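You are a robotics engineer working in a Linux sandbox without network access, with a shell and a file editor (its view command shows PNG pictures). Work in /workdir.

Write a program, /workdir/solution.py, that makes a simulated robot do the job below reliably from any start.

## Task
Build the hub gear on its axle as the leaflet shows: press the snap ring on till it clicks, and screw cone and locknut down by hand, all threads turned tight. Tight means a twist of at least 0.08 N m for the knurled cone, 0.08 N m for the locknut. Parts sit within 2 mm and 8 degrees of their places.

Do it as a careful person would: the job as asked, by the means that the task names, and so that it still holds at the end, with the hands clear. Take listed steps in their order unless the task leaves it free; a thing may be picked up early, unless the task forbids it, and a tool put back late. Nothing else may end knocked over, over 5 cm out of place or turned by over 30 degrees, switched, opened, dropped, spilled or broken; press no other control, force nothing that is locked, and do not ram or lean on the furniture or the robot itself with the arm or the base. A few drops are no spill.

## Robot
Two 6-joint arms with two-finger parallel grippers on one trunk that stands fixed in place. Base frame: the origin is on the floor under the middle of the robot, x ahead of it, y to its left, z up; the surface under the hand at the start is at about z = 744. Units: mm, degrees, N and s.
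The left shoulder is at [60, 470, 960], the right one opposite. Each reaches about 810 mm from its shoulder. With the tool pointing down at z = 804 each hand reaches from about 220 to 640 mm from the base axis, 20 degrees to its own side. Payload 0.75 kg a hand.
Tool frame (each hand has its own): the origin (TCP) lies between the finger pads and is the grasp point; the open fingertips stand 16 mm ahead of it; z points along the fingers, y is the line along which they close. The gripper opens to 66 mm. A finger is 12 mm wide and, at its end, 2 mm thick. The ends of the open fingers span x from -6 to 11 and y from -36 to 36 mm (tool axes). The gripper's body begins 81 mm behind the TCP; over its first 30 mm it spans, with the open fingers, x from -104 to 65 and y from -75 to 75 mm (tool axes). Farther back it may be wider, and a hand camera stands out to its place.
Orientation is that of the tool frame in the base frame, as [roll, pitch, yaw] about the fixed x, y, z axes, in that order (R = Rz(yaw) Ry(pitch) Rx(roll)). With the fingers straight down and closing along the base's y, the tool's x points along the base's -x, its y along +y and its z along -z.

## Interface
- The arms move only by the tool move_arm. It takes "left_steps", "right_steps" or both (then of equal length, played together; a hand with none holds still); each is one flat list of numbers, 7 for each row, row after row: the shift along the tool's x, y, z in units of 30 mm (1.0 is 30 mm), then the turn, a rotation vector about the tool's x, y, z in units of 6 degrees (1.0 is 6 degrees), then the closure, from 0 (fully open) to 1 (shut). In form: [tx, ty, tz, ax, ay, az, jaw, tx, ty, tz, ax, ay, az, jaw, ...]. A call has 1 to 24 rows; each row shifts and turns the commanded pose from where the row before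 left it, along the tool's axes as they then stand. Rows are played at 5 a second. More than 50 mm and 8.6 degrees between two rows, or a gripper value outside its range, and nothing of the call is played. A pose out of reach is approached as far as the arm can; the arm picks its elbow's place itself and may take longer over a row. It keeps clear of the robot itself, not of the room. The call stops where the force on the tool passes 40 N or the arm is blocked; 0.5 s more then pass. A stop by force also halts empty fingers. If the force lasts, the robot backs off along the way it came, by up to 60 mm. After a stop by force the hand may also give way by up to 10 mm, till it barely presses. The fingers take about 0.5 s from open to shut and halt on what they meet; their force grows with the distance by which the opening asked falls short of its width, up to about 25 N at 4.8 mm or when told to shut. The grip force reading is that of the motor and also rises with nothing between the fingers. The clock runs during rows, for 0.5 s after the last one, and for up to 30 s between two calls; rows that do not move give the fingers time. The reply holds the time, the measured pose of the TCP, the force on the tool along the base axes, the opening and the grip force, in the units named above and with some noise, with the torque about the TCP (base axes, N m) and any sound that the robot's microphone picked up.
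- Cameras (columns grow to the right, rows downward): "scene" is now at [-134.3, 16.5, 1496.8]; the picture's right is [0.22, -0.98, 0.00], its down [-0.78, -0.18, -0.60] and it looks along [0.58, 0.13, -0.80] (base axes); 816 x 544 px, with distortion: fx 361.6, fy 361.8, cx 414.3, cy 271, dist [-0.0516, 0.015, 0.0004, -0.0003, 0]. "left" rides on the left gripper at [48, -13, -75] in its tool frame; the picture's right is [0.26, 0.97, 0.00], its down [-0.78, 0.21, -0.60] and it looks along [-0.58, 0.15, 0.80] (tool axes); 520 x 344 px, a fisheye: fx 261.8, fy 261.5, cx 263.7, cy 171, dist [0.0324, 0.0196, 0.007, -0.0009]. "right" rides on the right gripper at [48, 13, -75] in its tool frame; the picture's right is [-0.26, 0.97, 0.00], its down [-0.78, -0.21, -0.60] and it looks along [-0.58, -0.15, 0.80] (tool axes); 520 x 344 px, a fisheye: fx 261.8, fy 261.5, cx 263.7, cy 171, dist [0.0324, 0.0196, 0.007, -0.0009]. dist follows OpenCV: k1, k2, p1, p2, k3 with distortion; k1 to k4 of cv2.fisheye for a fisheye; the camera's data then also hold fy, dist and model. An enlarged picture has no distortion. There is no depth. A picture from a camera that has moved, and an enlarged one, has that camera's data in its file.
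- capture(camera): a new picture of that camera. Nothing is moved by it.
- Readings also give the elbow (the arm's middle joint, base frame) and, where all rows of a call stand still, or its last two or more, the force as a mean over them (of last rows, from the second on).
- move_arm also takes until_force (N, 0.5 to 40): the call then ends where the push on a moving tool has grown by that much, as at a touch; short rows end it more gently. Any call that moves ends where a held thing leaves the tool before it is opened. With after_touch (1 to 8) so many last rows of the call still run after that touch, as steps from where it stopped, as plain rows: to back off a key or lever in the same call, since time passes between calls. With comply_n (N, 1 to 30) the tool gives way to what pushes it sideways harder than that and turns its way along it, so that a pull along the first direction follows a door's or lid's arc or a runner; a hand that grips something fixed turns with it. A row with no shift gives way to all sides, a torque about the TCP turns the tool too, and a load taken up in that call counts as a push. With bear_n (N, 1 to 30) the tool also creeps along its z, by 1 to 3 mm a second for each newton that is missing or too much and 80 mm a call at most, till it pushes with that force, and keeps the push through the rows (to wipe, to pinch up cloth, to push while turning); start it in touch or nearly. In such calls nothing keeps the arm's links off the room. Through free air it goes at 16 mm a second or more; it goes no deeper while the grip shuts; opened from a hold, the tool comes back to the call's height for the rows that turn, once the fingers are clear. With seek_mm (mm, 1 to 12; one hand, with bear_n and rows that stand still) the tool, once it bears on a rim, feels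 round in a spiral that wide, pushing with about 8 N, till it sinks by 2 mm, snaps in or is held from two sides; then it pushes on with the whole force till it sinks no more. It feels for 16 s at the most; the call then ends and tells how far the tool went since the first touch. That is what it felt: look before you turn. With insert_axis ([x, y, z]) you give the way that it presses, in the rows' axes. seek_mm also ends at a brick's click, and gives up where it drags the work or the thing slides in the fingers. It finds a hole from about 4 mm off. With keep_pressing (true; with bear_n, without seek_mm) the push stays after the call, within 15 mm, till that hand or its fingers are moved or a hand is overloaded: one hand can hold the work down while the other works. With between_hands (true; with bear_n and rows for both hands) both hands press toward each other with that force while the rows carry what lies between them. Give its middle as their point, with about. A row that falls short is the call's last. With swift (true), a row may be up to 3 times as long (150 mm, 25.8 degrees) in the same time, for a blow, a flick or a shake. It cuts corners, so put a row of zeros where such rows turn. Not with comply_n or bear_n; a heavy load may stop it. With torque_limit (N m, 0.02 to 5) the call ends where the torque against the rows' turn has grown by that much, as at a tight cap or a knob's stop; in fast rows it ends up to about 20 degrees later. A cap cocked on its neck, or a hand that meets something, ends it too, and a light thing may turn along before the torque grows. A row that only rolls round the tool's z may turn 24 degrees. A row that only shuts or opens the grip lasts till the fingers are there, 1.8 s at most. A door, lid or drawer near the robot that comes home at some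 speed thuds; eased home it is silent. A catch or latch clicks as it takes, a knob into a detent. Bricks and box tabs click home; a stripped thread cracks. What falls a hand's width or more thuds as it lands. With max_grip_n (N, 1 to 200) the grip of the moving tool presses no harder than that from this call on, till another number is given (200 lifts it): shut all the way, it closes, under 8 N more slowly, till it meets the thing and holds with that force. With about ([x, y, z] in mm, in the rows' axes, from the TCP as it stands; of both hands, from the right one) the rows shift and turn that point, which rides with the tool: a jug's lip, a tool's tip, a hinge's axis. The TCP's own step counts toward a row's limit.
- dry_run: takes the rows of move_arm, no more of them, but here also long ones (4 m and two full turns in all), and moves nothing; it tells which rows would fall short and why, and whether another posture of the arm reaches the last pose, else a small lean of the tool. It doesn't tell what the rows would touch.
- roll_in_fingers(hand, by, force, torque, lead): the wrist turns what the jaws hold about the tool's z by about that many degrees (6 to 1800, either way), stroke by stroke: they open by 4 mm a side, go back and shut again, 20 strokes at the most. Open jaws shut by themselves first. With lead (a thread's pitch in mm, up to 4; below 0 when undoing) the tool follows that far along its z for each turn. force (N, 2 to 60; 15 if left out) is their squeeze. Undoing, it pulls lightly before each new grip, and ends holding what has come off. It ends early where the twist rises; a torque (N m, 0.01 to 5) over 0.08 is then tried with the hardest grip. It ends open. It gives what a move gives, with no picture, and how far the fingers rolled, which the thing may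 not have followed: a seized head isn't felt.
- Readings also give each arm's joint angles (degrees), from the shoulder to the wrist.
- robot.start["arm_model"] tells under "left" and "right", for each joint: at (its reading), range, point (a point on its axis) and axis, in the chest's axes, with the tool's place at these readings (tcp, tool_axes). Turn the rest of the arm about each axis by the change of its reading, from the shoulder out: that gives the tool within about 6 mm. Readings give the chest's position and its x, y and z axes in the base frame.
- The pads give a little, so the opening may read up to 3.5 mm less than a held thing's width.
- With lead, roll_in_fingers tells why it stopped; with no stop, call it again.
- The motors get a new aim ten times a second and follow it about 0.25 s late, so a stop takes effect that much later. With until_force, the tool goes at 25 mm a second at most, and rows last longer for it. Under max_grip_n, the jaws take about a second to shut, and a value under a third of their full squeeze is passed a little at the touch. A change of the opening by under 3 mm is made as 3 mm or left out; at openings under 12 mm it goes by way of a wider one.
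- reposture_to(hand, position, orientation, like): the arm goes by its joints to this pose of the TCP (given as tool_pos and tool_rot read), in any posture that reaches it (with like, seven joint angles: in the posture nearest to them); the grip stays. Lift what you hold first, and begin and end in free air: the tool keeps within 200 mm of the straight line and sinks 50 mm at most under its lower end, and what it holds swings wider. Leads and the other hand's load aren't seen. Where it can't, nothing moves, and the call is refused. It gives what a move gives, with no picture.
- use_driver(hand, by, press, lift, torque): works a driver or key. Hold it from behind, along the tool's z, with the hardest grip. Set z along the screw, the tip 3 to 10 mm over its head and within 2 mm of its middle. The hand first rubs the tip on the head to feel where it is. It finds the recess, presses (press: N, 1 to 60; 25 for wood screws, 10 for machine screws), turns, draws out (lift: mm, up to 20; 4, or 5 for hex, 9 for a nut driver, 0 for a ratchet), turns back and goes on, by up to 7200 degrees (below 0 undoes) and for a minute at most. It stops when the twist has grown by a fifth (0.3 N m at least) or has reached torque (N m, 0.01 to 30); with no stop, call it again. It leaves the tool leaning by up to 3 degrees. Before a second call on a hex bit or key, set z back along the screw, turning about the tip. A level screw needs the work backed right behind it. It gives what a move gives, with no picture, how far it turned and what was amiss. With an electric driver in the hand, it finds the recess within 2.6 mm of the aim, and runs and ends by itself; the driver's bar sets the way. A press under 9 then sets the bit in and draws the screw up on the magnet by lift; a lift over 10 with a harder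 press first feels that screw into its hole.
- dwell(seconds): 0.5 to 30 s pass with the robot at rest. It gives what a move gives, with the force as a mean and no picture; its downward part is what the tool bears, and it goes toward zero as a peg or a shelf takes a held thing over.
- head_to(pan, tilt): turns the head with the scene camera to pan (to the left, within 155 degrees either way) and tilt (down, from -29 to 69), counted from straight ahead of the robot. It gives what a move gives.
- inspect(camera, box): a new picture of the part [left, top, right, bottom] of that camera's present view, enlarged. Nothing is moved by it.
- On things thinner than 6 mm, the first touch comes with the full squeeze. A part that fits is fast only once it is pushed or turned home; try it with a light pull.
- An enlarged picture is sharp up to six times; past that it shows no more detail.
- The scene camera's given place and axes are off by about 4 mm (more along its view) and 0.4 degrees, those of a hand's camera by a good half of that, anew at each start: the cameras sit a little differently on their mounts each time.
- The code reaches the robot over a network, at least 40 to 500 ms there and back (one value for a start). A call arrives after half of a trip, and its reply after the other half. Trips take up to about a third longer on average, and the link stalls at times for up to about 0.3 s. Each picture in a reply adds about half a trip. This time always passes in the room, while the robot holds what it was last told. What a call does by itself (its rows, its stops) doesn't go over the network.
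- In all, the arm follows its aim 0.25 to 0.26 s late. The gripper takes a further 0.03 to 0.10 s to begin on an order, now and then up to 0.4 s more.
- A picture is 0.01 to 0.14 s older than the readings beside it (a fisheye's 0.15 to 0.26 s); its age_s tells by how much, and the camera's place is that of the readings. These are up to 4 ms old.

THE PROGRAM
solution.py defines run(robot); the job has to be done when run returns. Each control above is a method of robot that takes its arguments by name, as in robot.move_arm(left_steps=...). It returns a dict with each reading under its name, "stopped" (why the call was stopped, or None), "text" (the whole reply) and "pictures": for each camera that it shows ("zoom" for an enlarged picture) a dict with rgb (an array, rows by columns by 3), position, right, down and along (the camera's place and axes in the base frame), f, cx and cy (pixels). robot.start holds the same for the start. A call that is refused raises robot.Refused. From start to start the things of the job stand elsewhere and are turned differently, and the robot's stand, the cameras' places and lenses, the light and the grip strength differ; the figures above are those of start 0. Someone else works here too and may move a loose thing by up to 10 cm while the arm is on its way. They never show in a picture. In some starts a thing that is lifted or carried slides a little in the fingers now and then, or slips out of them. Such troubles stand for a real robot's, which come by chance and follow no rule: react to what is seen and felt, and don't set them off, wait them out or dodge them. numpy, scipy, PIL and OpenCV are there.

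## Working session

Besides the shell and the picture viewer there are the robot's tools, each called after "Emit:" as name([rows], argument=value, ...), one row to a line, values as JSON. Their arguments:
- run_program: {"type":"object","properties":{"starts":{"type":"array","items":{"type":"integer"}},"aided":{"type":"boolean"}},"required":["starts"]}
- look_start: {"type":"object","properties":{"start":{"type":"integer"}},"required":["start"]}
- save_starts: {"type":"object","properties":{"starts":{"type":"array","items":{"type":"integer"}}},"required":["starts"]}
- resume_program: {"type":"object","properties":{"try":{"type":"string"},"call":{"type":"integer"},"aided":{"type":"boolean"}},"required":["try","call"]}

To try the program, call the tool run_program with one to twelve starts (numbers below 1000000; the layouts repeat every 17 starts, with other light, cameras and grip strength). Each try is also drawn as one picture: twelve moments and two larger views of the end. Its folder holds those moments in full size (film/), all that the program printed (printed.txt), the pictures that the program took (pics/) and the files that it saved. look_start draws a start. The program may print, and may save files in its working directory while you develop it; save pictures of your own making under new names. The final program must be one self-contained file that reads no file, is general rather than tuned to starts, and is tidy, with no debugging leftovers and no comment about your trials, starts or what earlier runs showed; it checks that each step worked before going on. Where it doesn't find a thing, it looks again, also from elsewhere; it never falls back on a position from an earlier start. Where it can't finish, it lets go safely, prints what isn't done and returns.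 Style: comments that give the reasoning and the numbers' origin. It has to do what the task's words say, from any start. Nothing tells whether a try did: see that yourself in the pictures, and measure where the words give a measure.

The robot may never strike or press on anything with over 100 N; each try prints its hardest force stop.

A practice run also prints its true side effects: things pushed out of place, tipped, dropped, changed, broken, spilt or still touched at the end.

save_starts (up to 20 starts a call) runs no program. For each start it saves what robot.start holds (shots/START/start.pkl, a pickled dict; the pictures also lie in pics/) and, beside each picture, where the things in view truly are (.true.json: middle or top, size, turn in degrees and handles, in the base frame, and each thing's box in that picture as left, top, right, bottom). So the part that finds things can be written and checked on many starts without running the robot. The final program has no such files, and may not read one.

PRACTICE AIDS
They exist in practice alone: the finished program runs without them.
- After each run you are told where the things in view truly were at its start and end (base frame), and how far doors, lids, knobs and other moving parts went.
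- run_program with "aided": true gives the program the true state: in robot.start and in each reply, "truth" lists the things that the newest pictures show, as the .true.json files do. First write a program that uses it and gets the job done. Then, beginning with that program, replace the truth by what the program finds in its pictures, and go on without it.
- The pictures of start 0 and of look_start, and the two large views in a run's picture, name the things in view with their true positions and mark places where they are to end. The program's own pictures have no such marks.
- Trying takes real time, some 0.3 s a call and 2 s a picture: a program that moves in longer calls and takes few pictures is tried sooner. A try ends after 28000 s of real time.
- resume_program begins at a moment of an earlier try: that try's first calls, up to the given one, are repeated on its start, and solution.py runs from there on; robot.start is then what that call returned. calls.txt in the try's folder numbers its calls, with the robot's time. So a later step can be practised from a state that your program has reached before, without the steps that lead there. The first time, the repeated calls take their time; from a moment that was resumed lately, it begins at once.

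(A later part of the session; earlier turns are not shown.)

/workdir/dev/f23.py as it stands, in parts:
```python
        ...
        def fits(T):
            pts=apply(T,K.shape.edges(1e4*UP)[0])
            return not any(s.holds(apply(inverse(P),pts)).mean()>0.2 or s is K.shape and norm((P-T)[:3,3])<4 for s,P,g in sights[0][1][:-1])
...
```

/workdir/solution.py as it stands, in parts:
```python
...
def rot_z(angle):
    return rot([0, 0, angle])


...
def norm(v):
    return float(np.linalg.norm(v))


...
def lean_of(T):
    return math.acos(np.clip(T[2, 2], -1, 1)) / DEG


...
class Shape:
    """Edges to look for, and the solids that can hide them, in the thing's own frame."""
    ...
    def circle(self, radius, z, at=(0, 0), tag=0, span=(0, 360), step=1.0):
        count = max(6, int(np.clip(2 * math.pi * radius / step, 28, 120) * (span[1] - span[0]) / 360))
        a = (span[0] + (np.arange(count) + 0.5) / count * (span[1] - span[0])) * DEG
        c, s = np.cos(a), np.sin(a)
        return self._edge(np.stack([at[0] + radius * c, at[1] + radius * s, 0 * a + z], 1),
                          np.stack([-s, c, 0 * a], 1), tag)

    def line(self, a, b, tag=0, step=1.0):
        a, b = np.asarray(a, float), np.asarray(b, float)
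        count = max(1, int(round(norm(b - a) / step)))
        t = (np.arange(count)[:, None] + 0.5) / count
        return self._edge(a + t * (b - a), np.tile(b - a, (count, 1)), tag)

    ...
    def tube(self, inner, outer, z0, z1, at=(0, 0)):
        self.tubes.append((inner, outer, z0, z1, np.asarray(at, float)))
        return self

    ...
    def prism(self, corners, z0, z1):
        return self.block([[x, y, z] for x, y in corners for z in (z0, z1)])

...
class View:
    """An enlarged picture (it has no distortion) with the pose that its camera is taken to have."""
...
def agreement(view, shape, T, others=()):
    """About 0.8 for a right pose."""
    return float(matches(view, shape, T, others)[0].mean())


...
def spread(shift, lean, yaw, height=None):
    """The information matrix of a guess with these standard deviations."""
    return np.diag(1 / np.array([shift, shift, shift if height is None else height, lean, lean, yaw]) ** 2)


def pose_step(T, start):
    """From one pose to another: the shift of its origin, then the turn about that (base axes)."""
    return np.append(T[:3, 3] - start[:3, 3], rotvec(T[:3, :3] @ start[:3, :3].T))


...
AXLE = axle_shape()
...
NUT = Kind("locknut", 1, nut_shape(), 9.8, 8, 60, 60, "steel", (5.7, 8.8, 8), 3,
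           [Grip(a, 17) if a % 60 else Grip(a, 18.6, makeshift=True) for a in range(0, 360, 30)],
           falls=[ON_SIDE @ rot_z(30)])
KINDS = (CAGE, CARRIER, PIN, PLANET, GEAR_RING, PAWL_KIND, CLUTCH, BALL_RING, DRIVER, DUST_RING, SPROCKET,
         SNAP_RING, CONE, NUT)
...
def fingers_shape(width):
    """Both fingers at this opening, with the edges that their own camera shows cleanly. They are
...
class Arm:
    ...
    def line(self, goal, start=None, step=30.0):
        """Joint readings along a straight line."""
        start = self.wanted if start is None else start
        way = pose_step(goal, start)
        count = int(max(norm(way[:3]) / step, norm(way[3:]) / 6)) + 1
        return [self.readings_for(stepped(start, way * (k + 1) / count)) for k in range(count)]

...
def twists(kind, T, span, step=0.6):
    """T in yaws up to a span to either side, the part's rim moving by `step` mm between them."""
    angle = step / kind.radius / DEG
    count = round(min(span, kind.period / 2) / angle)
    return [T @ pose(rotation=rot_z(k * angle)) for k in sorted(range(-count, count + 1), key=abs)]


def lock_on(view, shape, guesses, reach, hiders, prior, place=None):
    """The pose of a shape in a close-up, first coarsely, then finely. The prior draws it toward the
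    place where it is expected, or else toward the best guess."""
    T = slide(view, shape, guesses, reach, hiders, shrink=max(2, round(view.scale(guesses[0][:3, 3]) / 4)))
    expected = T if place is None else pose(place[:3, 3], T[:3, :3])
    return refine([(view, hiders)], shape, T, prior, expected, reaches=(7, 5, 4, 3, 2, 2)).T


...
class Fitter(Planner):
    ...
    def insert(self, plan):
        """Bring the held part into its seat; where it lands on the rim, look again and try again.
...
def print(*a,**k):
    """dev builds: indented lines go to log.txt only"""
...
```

View /workdir/m0.jpg

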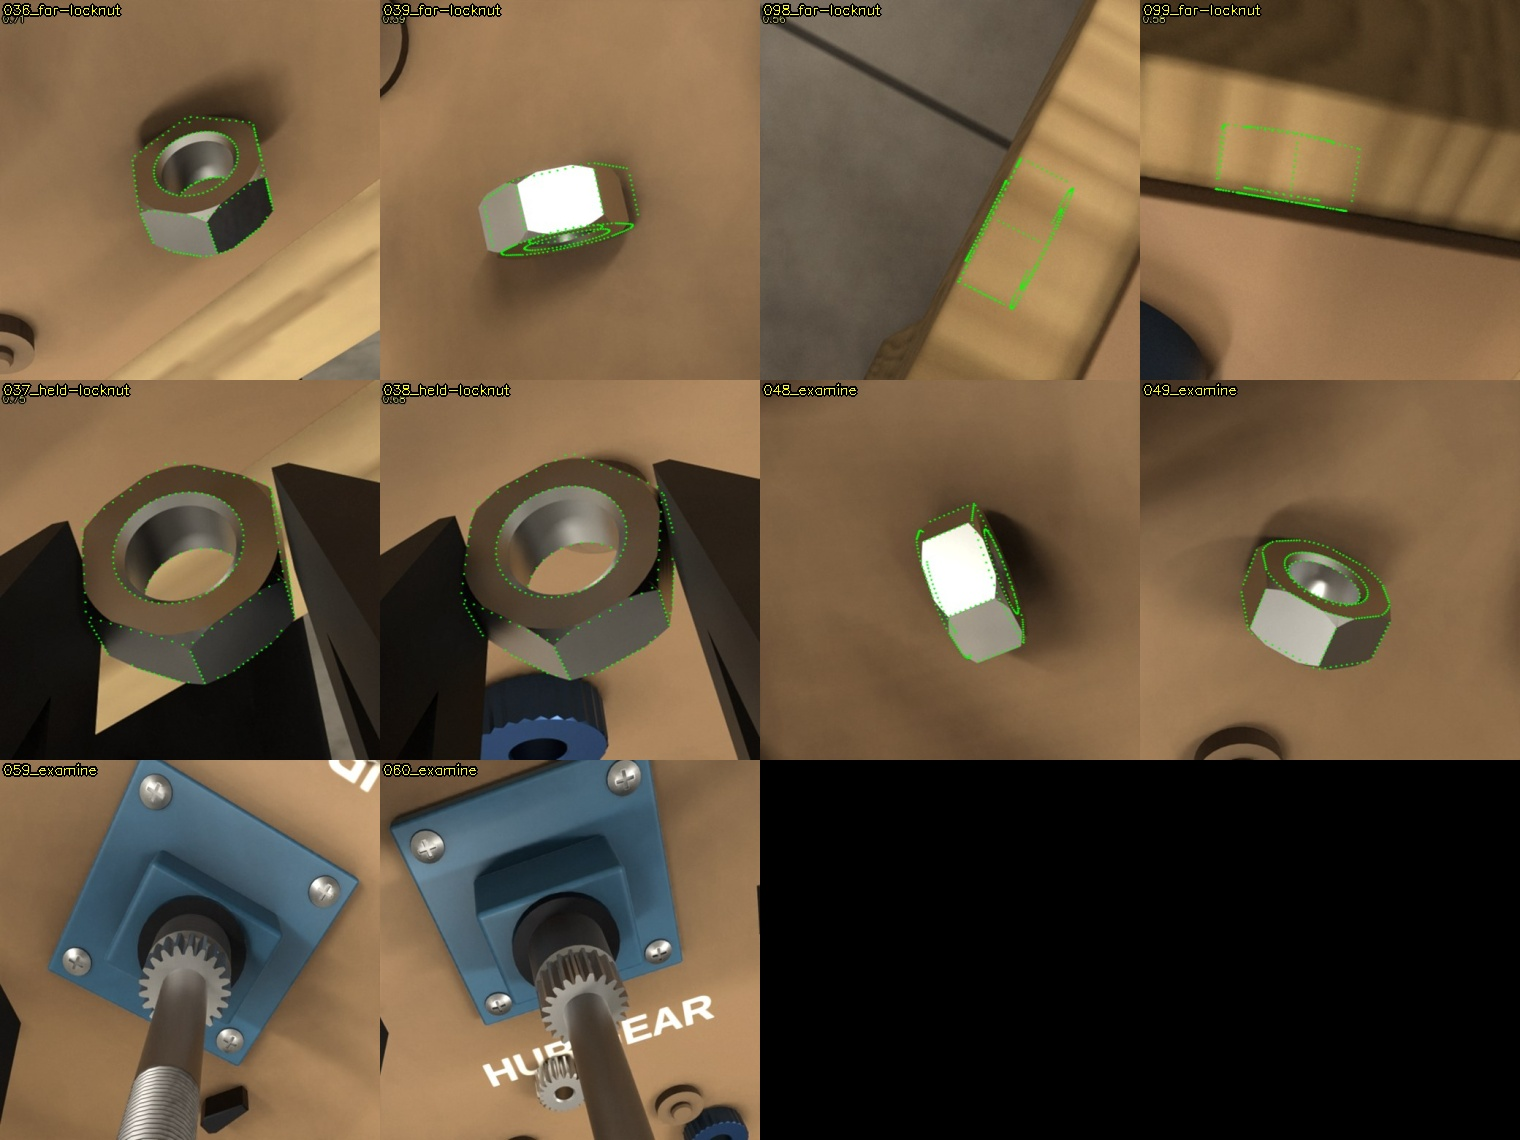

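```bash
cd /workdir; cat > /tmp/v.py <<'E'
import pickle,cv2,numpy as np,sys,glob,collections
sys.path.insert(0,'/workdir'); import solution as S
from solution import *
def load(p):
    out=[]
    with open(p,'rb') as f:
        while True:
            try: out.append(pickle.load(f))
            except EOFError: return out
def nut2(zc=7.1):
    s = Shape().circle(5.76, 8, step=0.6).circle(4.97, 7.25).circle(5.76, 0, step=0.6).tube(4.97, 8.54, 0.4, 7.25)
    for a in range(30, 360, 60):
        R = rot_z(a)
        s.line(R @ [8.54, 4.93, 8-zc], R @ [8.54, 4.93, zc], step=0.7)
        s.prism([(R @ [u, v, 0])[:2] for u, v in ((6, 3.4), (6, -3.4), (8.54, 4.9), (8.54, -4.9))], 8-zc, zc)
        for z, edge in ((8, zc), (0, 8-zc)):
            s.circle(8.86, z, span=(a + 17, a + 43), step=0.6).line(R @ [8.54, -2.3, z], R @ [8.54, 2.3, z], step=0.5)
            for side in (-1, 1):
                s.line(R @ [8.54, side * 2.3, z], R @ [8.54, side * 4.93, edge], step=0.9)
    return s.tube(5.9,8.5,0,8)
shapes={'old':NUT.shape,'7.1':nut2(7.1),'6.8':nut2(6.8)}
names={k.name:k.shape for k in KINDS}; names['axle']=AXLE
R=collections.defaultdict(list)
for p in sorted(glob.glob('/workdir/runs/06[4-9]*/fits.pkl')):
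    for d in load(p):
        if d['kind']!='locknut' or d['tag']=='examine': continue
        rgb=cv2.imdecode(d['png'],1)
        v=View(dict(rgb=rgb,f=d['f'],cx=d['centre'][0],cy=d['centre'][1]),d['camera'])
        H=[(fingers_shape(n[1]) if isinstance(n,tuple) else names[n],P,g) for n,P,g in d['hiders']]
        if agreement(v,NUT.shape,d['T'],H)<0.35 or '069_start8' in p and d['T'][1,3]>0: continue
        row=[]
        for n,s in shapes.items():
            T=lock_on(v,s,twists(NUT,d['T'],4),1.5,H,spread(0.7,2,4,3),d['T'])
            row.append((agreement(v,s,T,H),*pose_step(T,d['T'])[:3],norm(pose_step(T,d['T'])[3:5])))
        R[d['tag'],lean_of(d['T'])>45].append(row)
for k,r in R.items():
    r=np.array(r); print(k,len(r))
    for i,n in enumerate(shapes): print('  ',n,'score %.2f min %.2f'%(r[:,i,0].mean(),r[:,i,0].min()),'shift',r[:,i,1:].mean(0).round(2),r[:,i,1:].std(0).round(2))
E
time python3 /tmp/v.py
```

```text
('loose', False) 53
   old score 0.81 min 0.71 shift [-0.01  0.01  0.01  0.17] [0.05 0.04 0.06 0.38]
   7.1 score 0.79 min 0.66 shift [-0.01 -0.   -0.03  0.36] [0.08 0.1  0.11 0.51]
   6.8 score 0.79 min 0.67 shift [-0.01 -0.   -0.    0.34] [0.08 0.1  0.11 0.45]
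('held', False) 76
   old score 0.79 min 0.59 shift [ 0.01 -0.01  0.01  0.08] [0.11 0.12 0.05 0.24]
   7.1 score 0.79 min 0.63 shift [ 0.01 -0.03 -0.01  0.18] [0.1  0.22 0.1  0.19]
   6.8 score 0.79 min 0.64 shift [ 0.01 -0.04  0.02  0.16] [0.12 0.22 0.1  0.21]
('check', False) 165
   old score 0.83 min 0.71 shift [ 0.01 -0.01  0.02  0.04] [0.01 0.01 0.02 0.04]
   7.1 score 0.84 min 0.73 shift [-0.03  0.   -0.03  0.24] [0.04 0.04 0.06 0.14]
   6.8 score 0.84 min 0.73 shift [-0.02 -0.01  0.03  0.19] [0.04 0.05 0.06 0.14]
('held', True) 58
   old score 0.73 min 0.51 shift [-0.   -0.    0.01  0.16] [0.02 0.03 0.08 0.87]
   7.1 score 0.77 min 0.57 shift [-0.01  0.   -0.01  0.26] [0.05 0.04 0.12 0.87]
   6.8 score 0.77 min 0.57 shift [-0.01  0.01  0.03  0.26] [0.05 0.04 0.14 0.87]
('loose', True) 33
   old score 0.70 min 0.55 shift [ 0.02  0.03 -0.18  0.3 ] [0.23 0.21 0.27 1.33]
   7.1 score 0.74 min 0.61 shift [ 0.    0.05 -0.12  0.42] [0.23 0.2  0.25 1.33]
   6.8 score 0.73 min 0.59 shift [ 0.    0.05 -0.01  0.44] [0.2  0.2  0.22 1.33]
real	0m45.489s
user	0m42.809s
sys	0m0.796s
```

```bash
cd /workdir; ls; ls src dev | head -100; wc -l src/*; cat dev/x66.py; cat /tmp/v.py | head -80
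```

```text
dev
final_058.py
final_062.py
m0.jpg
m0.png
m1.png
pics
runs
shots
solution.py
src
src_bak_044
src_bak_049
src_bak_050
src_bak_053
src_bak_057
src_bak_058
src_bak_060
src_bak_062
src_bak_064
start0
dev:
__pycache__
a1.py
a2.py
a3.py
a31.py
a32.py
a4.py
a5.py
a6.py
a7.py
a8.py
after.sh
b1.py
b2.py
b3.py
b4.py
b5.py
b6.py
b7.py
ba.py
build.py
c1.py
c2.py
c3.py
c4.py
c5.py
c6.py
core.py
dbg.py
ed.py
f1.pkl
f1.py
f20.py
f21.py
f22.py
f23.py
fits.py
g1.py
g2.py
g3.py
g4.py
g5.py
g6.py
h1.py
h2.py
h3.py
h4.py
kin.py
mont.py
mv.py
off.py
p1.pkl
p1.py
p10.py
p11.py
p12.py
p2.pkl
p2.py
p3.py
p4.py
p5.py
p6.pkl
p6.py
p7.py
p8.py
p9.py
pio.py
plot.py
q1.py
q2.py
q3.py
s1.py
s2.py
s3.pkl
s3.py
s4.pkl
s4.py
s5.pkl
s5.py
s6.py
s7.py
s8.py
seq.py
sumry.py
truth.py
x1.py
x2.py
x3.py
x30.py
x31.py
x32.py
x33.py
x34.py
x4.py
x40.py
x41.py
x42.py
x43.py
x44.py
   102 src/10_math.py
   317 src/20_vision.py
   275 src/30_shapes.py
   305 src/40_arm.py
   102 src/50_calibration.py
   296 src/55_finding.py
   176 src/60_bench.py
   249 src/70_survey.py
   132 src/75_planning.py
   300 src/80_handling.py
   159 src/85_fastening.py
   159 src/90_job.py
  2572 total
_build=Job.build
def build(job,kind,seats):
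    s=int(os.getcwd().split('start')[-1])
    if kind is SNAP_RING and s%2==0:
        sp=job.top(SPROCKET); job.turn(sp,yaw_of(sp.T)+(12 if s%4 else -12)); print('RESULT hub twisted')
    if kind is (CONE,NUT)[s%3>0]:
        part=[p for p in job.bench.parts if p.kind is kind][0]
        try: job.turn_over(part); print('RESULT flipped',kind.name,round(lean_of(part.T)))
        except Trouble as t:
            print('Trouble: (harness) '+str(t)); job.free_hands(); job.survey()
    _build(job,kind,seats)
Job.build=build
_to=Fastener.turn_over
def turn_over(self,part):
    print('RESULT turn_over',part.kind.name); _to(self,part)
Fastener.turn_over=turn_over
import pickle,cv2,numpy as np,sys,glob,collections
sys.path.insert(0,'/workdir'); import solution as S
from solution import *
def load(p):
    out=[]
    with open(p,'rb') as f:
        while True:
            try: out.append(pickle.load(f))
            except EOFError: return out
def nut2(zc=7.1):
    s = Shape().circle(5.76, 8, step=0.6).circle(4.97, 7.25).circle(5.76, 0, step=0.6).tube(4.97, 8.54, 0.4, 7.25)
    for a in range(30, 360, 60):
        R = rot_z(a)
        s.line(R @ [8.54, 4.93, 8-zc], R @ [8.54, 4.93, zc], step=0.7)
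        s.prism([(R @ [u, v, 0])[:2] for u, v in ((6, 3.4), (6, -3.4), (8.54, 4.9), (8.54, -4.9))], 8-zc, zc)
        for z, edge in ((8, zc), (0, 8-zc)):
            s.circle(8.86, z, span=(a + 17, a + 43), step=0.6).line(R @ [8.54, -2.3, z], R @ [8.54, 2.3, z], step=0.5)
            for side in (-1, 1):
                s.line(R @ [8.54, side * 2.3, z], R @ [8.54, side * 4.93, edge], step=0.9)
    return s.tube(5.9,8.5,0,8)
shapes={'old':NUT.shape,'7.1':nut2(7.1),'6.8':nut2(6.8)}
names={k.name:k.shape for k in KINDS}; names['axle']=AXLE
R=collections.defaultdict(list)
for p in sorted(glob.glob('/workdir/runs/06[4-9]*/fits.pkl')):
    for d in load(p):
        if d['kind']!='locknut' or d['tag']=='examine': continue
        rgb=cv2.imdecode(d['png'],1)
        v=View(dict(rgb=rgb,f=d['f'],cx=d['centre'][0],cy=d['centre'][1]),d['camera'])
        H=[(fingers_shape(n[1]) if isinstance(n,tuple) else names[n],P,g) for n,P,g in d['hiders']]
        if agreement(v,NUT.shape,d['T'],H)<0.35 or '069_start8' in p and d['T'][1,3]>0: continue
        row=[]
        for n,s in shapes.items():
            T=lock_on(v,s,twists(NUT,d['T'],4),1.5,H,spread(0.7,2,4,3),d['T'])
            row.append((agreement(v,s,T,H),*pose_step(T,d['T'])[:3],norm(pose_step(T,d['T'])[3:5])))
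        R[d['tag'],lean_of(d['T'])>45].append(row)
for k,r in R.items():
    r=np.array(r); print(k,len(r))
    for i,n in enumerate(shapes): print('  ',n,'score %.2f min %.2f'%(r[:,i,0].mean(),r[:,i,0].min()),'shift',r[:,i,1:].mean(0).round(2),r[:,i,1:].std(0).round(2))
```

```bash
cd /workdir; cat src/30_shapes.py
```

```text
# ---------------------------------------------------------------------------------------------
# The kit. Sizes were measured in calibrated close-ups. A part's frame has its origin in the
# middle of its underside and z along its axis.
# ---------------------------------------------------------------------------------------------

AXLE_TOP, AXLE_RADIUS, SUN_TOP = 116.0, 4.75, 54.0
PIN_CIRCLE = 16.8
PAWL = np.array([(7.55, -3.34), (7.55, -0.61), (-4.41, 3.27), (-7.42, 1.98), (-7.42, -2.03), (-5.42, -3.34)])
POCKET = np.array([(7.8, 13.77), (7.8, 17.0), (-4.5, 21.0), (-7.81, 19.58), (-7.81, 15.21), (-5.64, 13.77)])
POCKET_RADIUS = 17.45        # where the pawl's outline has equal play on all sides of the pocket
PLATE = 1  # the tag of the edges on the stand's base plate


def rectangle(a, b):
    return np.array([[a, b], [-a, b], [-a, -b], [a, -b]], float)


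def teeth(count, root, tip, root_width, tip_width, phase=0.0):
    corners = ((root, -root_width), (tip, -tip_width), (tip, tip_width), (root, root_width))
    return np.array([polar(r, phase + k * 360 / count + w / 2 / r / DEG)[:2]
                     for k in range(count) for r, w in corners])


def axle_shape():
    s = Shape().outline(rectangle(31.84, 31.84), 3.9, PLATE, 2).prism(rectangle(31.84, 31.84), 0, 3.9)
    for corner in rectangle(25, 25):
        s.circle(3.96, 5.05, corner, PLATE)
    s.prism(rectangle(13.9, 17.8), 0, 24).circle(13.1, 25.8, tag=PLATE).tube(0, 13.1, 23, 25.8)
    s.circle(9.35, 43).barrel(9.35, 29, 43).tube(0, 9.35, 24, 43)
    s.outline(teeth(21, 7.6, 9.28, 1.78, 0.86, -90), SUN_TOP, step=1.2).tube(0, 9.1, 43, SUN_TOP)
    s.barrel(4.68, 57, 92).tube(0, 4.68, 43, AXLE_TOP - 0.9)
    return s.circle(4.08, AXLE_TOP, step=0.6).barrel(4.74, 97, 114)


def cage_shape():
    s = Shape().circle(15.35, 5).circle(9.63, 5).circle(15.35, 1.46).circle(9.63, 1.46).tube(9.63, 15.35, 1.46, 5)
    for k in range(10):
        s.circle(2.27, 5, polar(12.5, 36 * k)[:2], tag=1)
    return s


def carrier_shape():
    s = Shape().circle(28.89, 9.7).circle(9.7, 10).circle(28.89, 0.5).circle(9.7, 0.5)
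    s.barrel(28.89, 1, 9).tube(9.7, 28.89, 0.5, 10)
    for k in range(3):
        s.circle(3.13, 10, polar(PIN_CIRCLE, 90 + 120 * k)[:2], step=0.5)
    return s


def pin_shape():
    s = Shape().circle(2.11, 20).circle(3.02, 19).circle(3.02, 0.9).circle(2.11, 0).barrel(3.02, 1, 19)
    return s.tube(0, 3.02, 0.9, 19).tube(0, 2.11, 0, 20)


def planet_shape():
    s = Shape().circle(3.82, 10, step=0.5).circle(3.2, 9.37).tube(3.2, 8.4, 0, 9.37).tube(3.82, 7.3, 0, 10)
    return s.outline(teeth(21, 7.45, 8.54, 1.66, 1.3), 10, tag=1, step=0.6).barrel(9.08, 1, 9, tag=1)


def gear_ring_shape():
    s = Shape().circle(29, 17).circle(29, 0.5).barrel(29, 1, 16).circle(24, 22).circle(24, 17)
    s.circle(11.3, 22).circle(11.3, 17).circle(5.92, 17).tube(5.92, 29, 0.5, 17).tube(11.3, 24, 10, 22)
    return s.outline(POCKET, 22, step=0.5).outline(-POCKET, 22, step=0.5)


def pawl_shape():
    after = unit(np.roll(PAWL, -1, 0) - PAWL) @ [[0, 1], [-1, 0]]
    before = np.roll(after, 1, 0)
    face = PAWL + 0.4 * (after + before) / (1 + (after * before).sum(1))[:, None]  # inside its bevel
    s = Shape().outline(face, 13, step=0.6).outline(PAWL, 12.55, step=0.6).outline(PAWL, 0.83, step=0.7)
    for x, y in PAWL:
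        s.line([x, y, 1], [x, y, 12.3])
    return s.block([(*corner, z) for corners, z in ((PAWL, 0.83), (PAWL, 12.55), (face, 13)) for corner in corners])


def clutch_shape():
    s = Shape().circle(4.96, 12, step=0.6).circle(11.04, 0.86).barrel(11.04, 1, 8)
    s.tube(4.96, 11.04, 0.86, 8).tube(4.96, 7.53, 0, 12)
    for a in range(0, 360, 90):
        R = rot_z(a)
        s.circle(11.04, 12, span=(a - 15, a + 15), step=0.6).circle(7.53, 12, span=(a + 26, a + 64), step=0.6)
        s.circle(11.04, 8.05, span=(a + 18, a + 72), step=0.6)
        s.prism([(R @ [x, y, 0])[:2] for x in (6, 10.5) for y in (-3.17, 3.17)], 1, 12)
        for y in (-3.17, 3.17):
            s.line(R @ [7, y, 12], R @ [10.5, y, 12], step=0.5).line(R @ [10.57, y, 12], R @ [10.57, y, 8.2], step=0.7)
    return s


def ball_ring_shape():
    s = Shape().circle(29, 15.8).circle(29, 0.5).barrel(29, 1, 15).circle(21, 18).circle(16.5, 18)
    return s.circle(16.1, 15).circle(9.55, 15).tube(9.55, 29, 0.5, 15).tube(16.5, 21, 10, 18)


def driver_shape():
    s = Shape().circle(4.92, 22, step=0.6).circle(21.06, 12).circle(21.06, 8).barrel(17.25, 12.5, 20.5)
    s.circle(9.1, 0.8).circle(4.92, 0.6)
    s.tube(4.9, 9.1, 0.8, 8).tube(4.9, 21.06, 8, 12).tube(4.9, 15, 12, 22).tube(4.9, 17.25, 12, 21)
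    for a in (90, 210, 330):
        R = rot_z(a)
        s.circle(16.35, 22, span=(a + 13, a + 107)).circle(17.25, 21.1, span=(a + 13, a + 107))
        s.circle(17.25, 12, span=(a + 13, a + 107)).line(R @ [15.09, -3.25, 22], R @ [15.09, 3.25, 22], step=0.4)
        for y in (-3.25, 3.25):
            s.line(R @ [15.09, y, 22], R @ [16, y, 22], step=0.3)
            s.line(R @ [16.97, y, 21], R @ [16.97, y, 12.5], step=0.8)
    return s


def dust_ring_shape():
    return Shape().circle(27, 3).circle(17.34, 3).circle(27, 0).tube(17.34, 27, 0, 3)


def sprocket_shape():
    s = Shape().tube(17.55, 22.67, 0, 3)
    for k in range(13):
        R, between = rot_z(180 + k * 360 / 13), rot_z(180 + (k + 0.5) * 360 / 13)
        s.line(R @ [29.2, -1.83, 3], R @ [29.2, 1.83, 3], step=0.8)
        s.line(between @ [22.67, -0.8, 3], between @ [22.67, 0.8, 3])
        s.prism([(R @ [x, side * y, 0])[:2] for x, y in ((22, 2.9), (29.2, 1.83)) for side in (-1, 1)], 0, 3)
        for side in (-1, 1):
            s.line(R @ [29.2, side * 1.83, 3], R @ [24.78, side * 2.54, 3], step=0.8)
    for a in (90, 210, 330):
        R = rot_z(a)
        s.circle(17.55, 3, span=(a + 10, a + 110)).line(R @ [15.45, -2.77, 3], R @ [15.45, 2.77, 3], step=0.3)
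        for y in (-2.77, 2.77):
            s.line(R @ [15.45, y, 3], R @ [17.2, y, 3], step=0.3)
    return s


def snap_ring_shape():
    s = Shape().circle(17.57, 2.8).circle(20.15, 2.8).circle(17.52, 0.55).circle(20.24, 0.55)
    return s.tube(17.57, 20.15, 0.55, 2.8)


def cone_shape():
    s = Shape().circle(11.86, 9).circle(5.39, 9, step=0.6).circle(4.97, 8.56).circle(12.16, 1.4).barrel(12.21, 2, 8)
    s.circle(11.6, 0).circle(5.7, 0, step=0.6)
    return s.tube(4.97, 11.86, 0.75, 8.56).tube(5.39, 11.86, 1.4, 9).tube(5.5, 11.86, 0, 1.4)


def nut_shape():
    corners = np.array([polar(9.87, 60 * k)[:2] for k in range(6)])
    s = Shape().circle(5.76, 8, step=0.6).circle(4.97, 7.25).circle(5.76, 0, step=0.6).outline(corners, 0.4)
    s.tube(4.97, 8.54, 0.4, 7.25)
    for k, (x, y) in enumerate(corners):
        R = rot_z(60 * k + 30)
        s.line([x, y, 1], [x, y, 7], step=0.7).line(R @ [8.54, -2.3, 8], R @ [8.54, 2.3, 8], step=0.5)
        s.circle(8.86, 8, span=(60 * k - 13, 60 * k + 13), step=0.6)
        s.prism([(R @ [u, v, 0])[:2] for u, v in ((6, 3.4), (6, -3.4), (8.54, 4.9), (8.54, -4.9))], 0.4, 7.3)
    return s


class Grip:
    """The hand's bearing in the part's frame, the width between the fingers, the point between
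    them, by how much the line along which they close slopes, and how far they reach past the point.
    A makeshift grip is for places where no other one reaches."""

    def __init__(self, bearing, width, point=(0, 0), slope=0, past=0, makeshift=False):
        self.bearing, self.width, self.point, self.slope, self.past = bearing, width, point, slope, past
        self.makeshift = makeshift


def all_round(width, count=60, first=0.0, past=0):
    return [Grip(first + k * 360 / count, width, past=past) for k in range(count)]


def circles(*profile):
    """Points on the circles that have these radii and heights."""
    return [polar(r, a, z) for r, z in profile for a in range(0, 360, 15)]


class Kind:
    """A kind of part.
    period: its look repeats every so many degrees about its axis (0: it is round).
    turn: it may be built in turned by any multiple of this.
    face: the ring (inner radius, outer radius, height) that shows its tone from above.
    tip: how high over its underside the fingers end when they hold it.
    posts: upright cylinders (x, y, radius, top) that hold it, for keeping clear of it.
    falls: the attitudes in which it can lie when it has toppled.
    rims: its outermost points, if it is no plain tube."""

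    def __init__(self, name, count, shape, radius, height, period, turn, tone, face, tip, grips, posts=None, falls=(),
                 rims=None):
        self.name, self.count, self.shape, self.radius, self.height = name, count, shape, radius, height
        self.period, self.turn, self.tone, self.face, self.tip, self.grips = period, turn, tone, face, tip, grips
        self.posts, self.falls = np.array(posts or [(0, 0, radius, height)], float), falls
        self.rims = np.array(rims or circles(*product((radius, min(tube[0] for tube in shape.tubes)), (0, height))))

    def middle(self, T):
        return apply(T, [0, 0, self.height / 2])

    def lowest(self, T):
        return apply(T, self.rims)[:, 2].min()

    def reversed(self, T):
        """The same place, with the other face counted as the top."""
        return T @ pose([0, 0, self.height], ON_HEAD)


ON_SIDE, ON_HEAD = rot([90, 0, 0]), rot([180, 0, 0])
AXLE = axle_shape()
CAGE = Kind("ball cage", 2, cage_shape(), 15.4, 6, 36, 36, "brass", (10, 15, 5), 1.5, all_round(30.7))
CARRIER = Kind("planet carrier", 1, carrier_shape(), 29, 10, 120, 120, "black", (11, 28, 10), 3, all_round(58),
               falls=[ON_SIDE, ON_HEAD])
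PIN = Kind("planet pin", 3, pin_shape(), 3, 20, 0, 6, "steel", (0, 2.6, 20), 12.5, all_round(6), falls=[ON_SIDE])
PLANET = Kind("planet gear", 3, planet_shape(), 9.1, 10, 360 / 21, 6, "steel", (4, 8, 10), 3.3, all_round(17),
              falls=[ON_SIDE])
GEAR_RING = Kind("gear ring", 1, gear_ring_shape(), 29, 22, 180, 180, "blue", (12, 28, 19), 8, all_round(58),
                 [(0, 0, 29, 17), (0, 0, 24, 22)], [ON_SIDE, ON_HEAD])
# Only the first two grips, square on its ends, take a pawl into its pocket. The others serve to
# move it: on its sides, along its back (which slants by 18 degrees) when it lies on that, or, where
# the axle is in the way, sloping or on its corners. From the last two it tends to square up to the pads.
PAWL_GRIPS = ([Grip(bearing, 14.95, (0, -1.3)) for bearing in (90, 270)]
              + [Grip(bearing, 6.5, (-3, -0.1)) for bearing in (0, 180)]
              + [Grip(bearing, 15.9, (0, -1.3)) for bearing in (72, 252)]
              + [Grip(bearing, 16, (0, -1.3), slope, makeshift=True) for slope in (-22, 22) for bearing in (90, 270)]
              + [Grip(bearing, round(np.ptp(PAWL @ polar(1, bearing + 90)[:2])), (-0.5, -0.7), makeshift=True)
                 for bearing in range(0, 360, 18) if bearing % 180 not in (0, 72, 90)])
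PAWL_KIND = Kind("pawl", 2, pawl_shape(), 8.2, 13, 360, 360, "black", (0, 4, 8), 7.6, PAWL_GRIPS,
                 [(-4.3, -0.1, 3.7, 13), (0, -0.8, 3.2, 13), (5, -1.7, 3, 13)],
                 [ON_SIDE, ON_SIDE.T @ rot_z(18), ON_HEAD], [(x, y, z) for x, y in PAWL for z in (0, 13)])
CLUTCH = Kind("bronze clutch", 1, clutch_shape(), 11, 12, 90, 90, "bronze", (5.5, 10.5, 10), 4.7, all_round(22),
              falls=[ON_SIDE, ON_HEAD])
BALL_RING = Kind("ball ring", 1, ball_ring_shape(), 29, 18, 0, 6, "steel", (11, 28, 16), 7, all_round(58),
                 [(0, 0, 29, 16), (0, 0, 21, 18)], [ON_SIDE, ON_HEAD])
# The driver is held by its flange, which the fingers meet first whichever way up it is. It does
# not stay on its side: from a lean of up to 73 degrees it falls upright, from more onto its head.
DRIVER = Kind("sprocket driver", 1, driver_shape(), 21, 22, 120, 120, "steel", (6, 17, 21), 10, all_round(42.1, past=2),
              [(0, 0, 21, 12), (0, 0, 17.2, 22)], [rot([71, 0, 0]) @ rot_z(a) for a in (0, 40, 80)] + [ON_HEAD],
              circles((4.9, 0), (9.1, 0), (21, 8), (21, 12), (17.2, 22)))
DUST_RING = Kind("dust ring", 1, dust_ring_shape(), 27, 3, 0, 6, "black", (18, 26.5, 3), -0.7, all_round(54))
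# With 13 teeth, each finger meets a tooth only where the grip lies a quarter of a pitch off one.
SPROCKET = Kind("three-lug sprocket", 1, sprocket_shape(), 29, 3, 360, 120, "steel", (17.5, 24, 3), -0.7,
                all_round(57, 26, 90 + 90 / 13))
SNAP_RING = Kind("snap ring", 1, snap_ring_shape(), 20.25, 3, 0, 6, "brass", (17.6, 20.2, 2.5), -0.7, all_round(40.6))
CONE = Kind("knurled cone", 1, cone_shape(), 12.2, 9, 0, 6, "blue", (5.5, 11.8, 9), 3.6, all_round(24.3),
            falls=[ON_SIDE])
# The faces that the nut is held by, and that it can lie on, are 30 degrees from the flats that show.
# When it lies on one, it can only be taken across its corners.
NUT = Kind("locknut", 1, nut_shape(), 9.8, 8, 60, 60, "steel", (5.7, 8.8, 8), 3,
           [Grip(a, 17) if a % 60 else Grip(a, 18.6, makeshift=True) for a in range(0, 360, 30)],
           falls=[ON_SIDE @ rot_z(30)])
KINDS = (CAGE, CARRIER, PIN, PLANET, GEAR_RING, PAWL_KIND, CLUTCH, BALL_RING, DRIVER, DUST_RING, SPROCKET,
         SNAP_RING, CONE, NUT)
SLIM = (PIN, PAWL_KIND)  # these cannot lean on the mat: they stand upright or they lie
THREADS = {CONE: 98.0, NUT: 107.0}  # the heights at which they come to bear

# The kit's mat is one piece with the axle stand and the pegs that parts are laid out on. In the
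# axle's frame: its extent in x and y, and for each peg the kind it is for, x, y, the radius and
# height of its seat, and the radius and height of its stub.
MAT = ((-183, 143), (-197, 197))
PEGS = [(CAGE, -98, 168, 13.5, 6, 9.3, 9), (CAGE, -98, 105, 13.5, 6, 9.3, 9), (CARRIER, -23, 118, 14, 4, 9.3, 9),
        (PIN, -160, 170, 8.5, 4, 0, 0), (PIN, -160, 127, 8.5, 4, 0, 0), (PIN, -160, 83.5, 8.5, 4, 0, 0),
        (PLANET, -161, 32, 6.3, 4, 2.7, 9), (PLANET, -161, -18, 6.3, 4, 2.7, 9), (PLANET, -161, -68, 6.3, 4, 2.7, 9),
        (CLUTCH, -98, 41.5, 8, 4, 4.3, 9), (CONE, -98, -22, 9, 4, 4.3, 9), (NUT, -98, -84, 7, 4, 4.3, 9),
        (DRIVER, -26, -112, 8.5, 4, 4.3, 12), (DUST_RING, 59, -165, 21, 8, 16.8, 11),
        (SPROCKET, 105, -70, 21, 10, 14.7, 13), (SNAP_RING, -98, -160, 18, 10, 17.2, 12.5)]

PADS = np.array([3.65, 0.0, 16.0])  # midway between the middles of the 10 mm wide fingertips (tool frame)


def fingers_shape(width):
    """Both fingers at this opening, with the edges that their own camera shows cleanly. They are
    toed in by 5.5 degrees, so they grip with their very ends."""
    s = Shape()
    for side in (-1, 1):
        end, middle, root = (np.array([[x, side * (width / 2 + y), z] for x, y in corners]) for z, corners in (
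            (16, ((-1.4, 0), (8.7, 0), (8.7, 1), (-1.4, 1))),
            (-30, ((-17.9, 4.4), (24.1, 4.4), (17.6, 22.6), (-17.9, 19.6))),
            (-50, ((-24.5, 6.4), (34, 6.4), (28, 28), (-24.5, 28)))))
        s.block(np.vstack([end, middle])).block(np.vstack([middle, root])).line(end[0], end[1], step=0.5)
        for k in (0, 2):
            s.line(end[k], end[k] + 0.8 * (middle[k] - end[k]), step=0.7)
    return s
```

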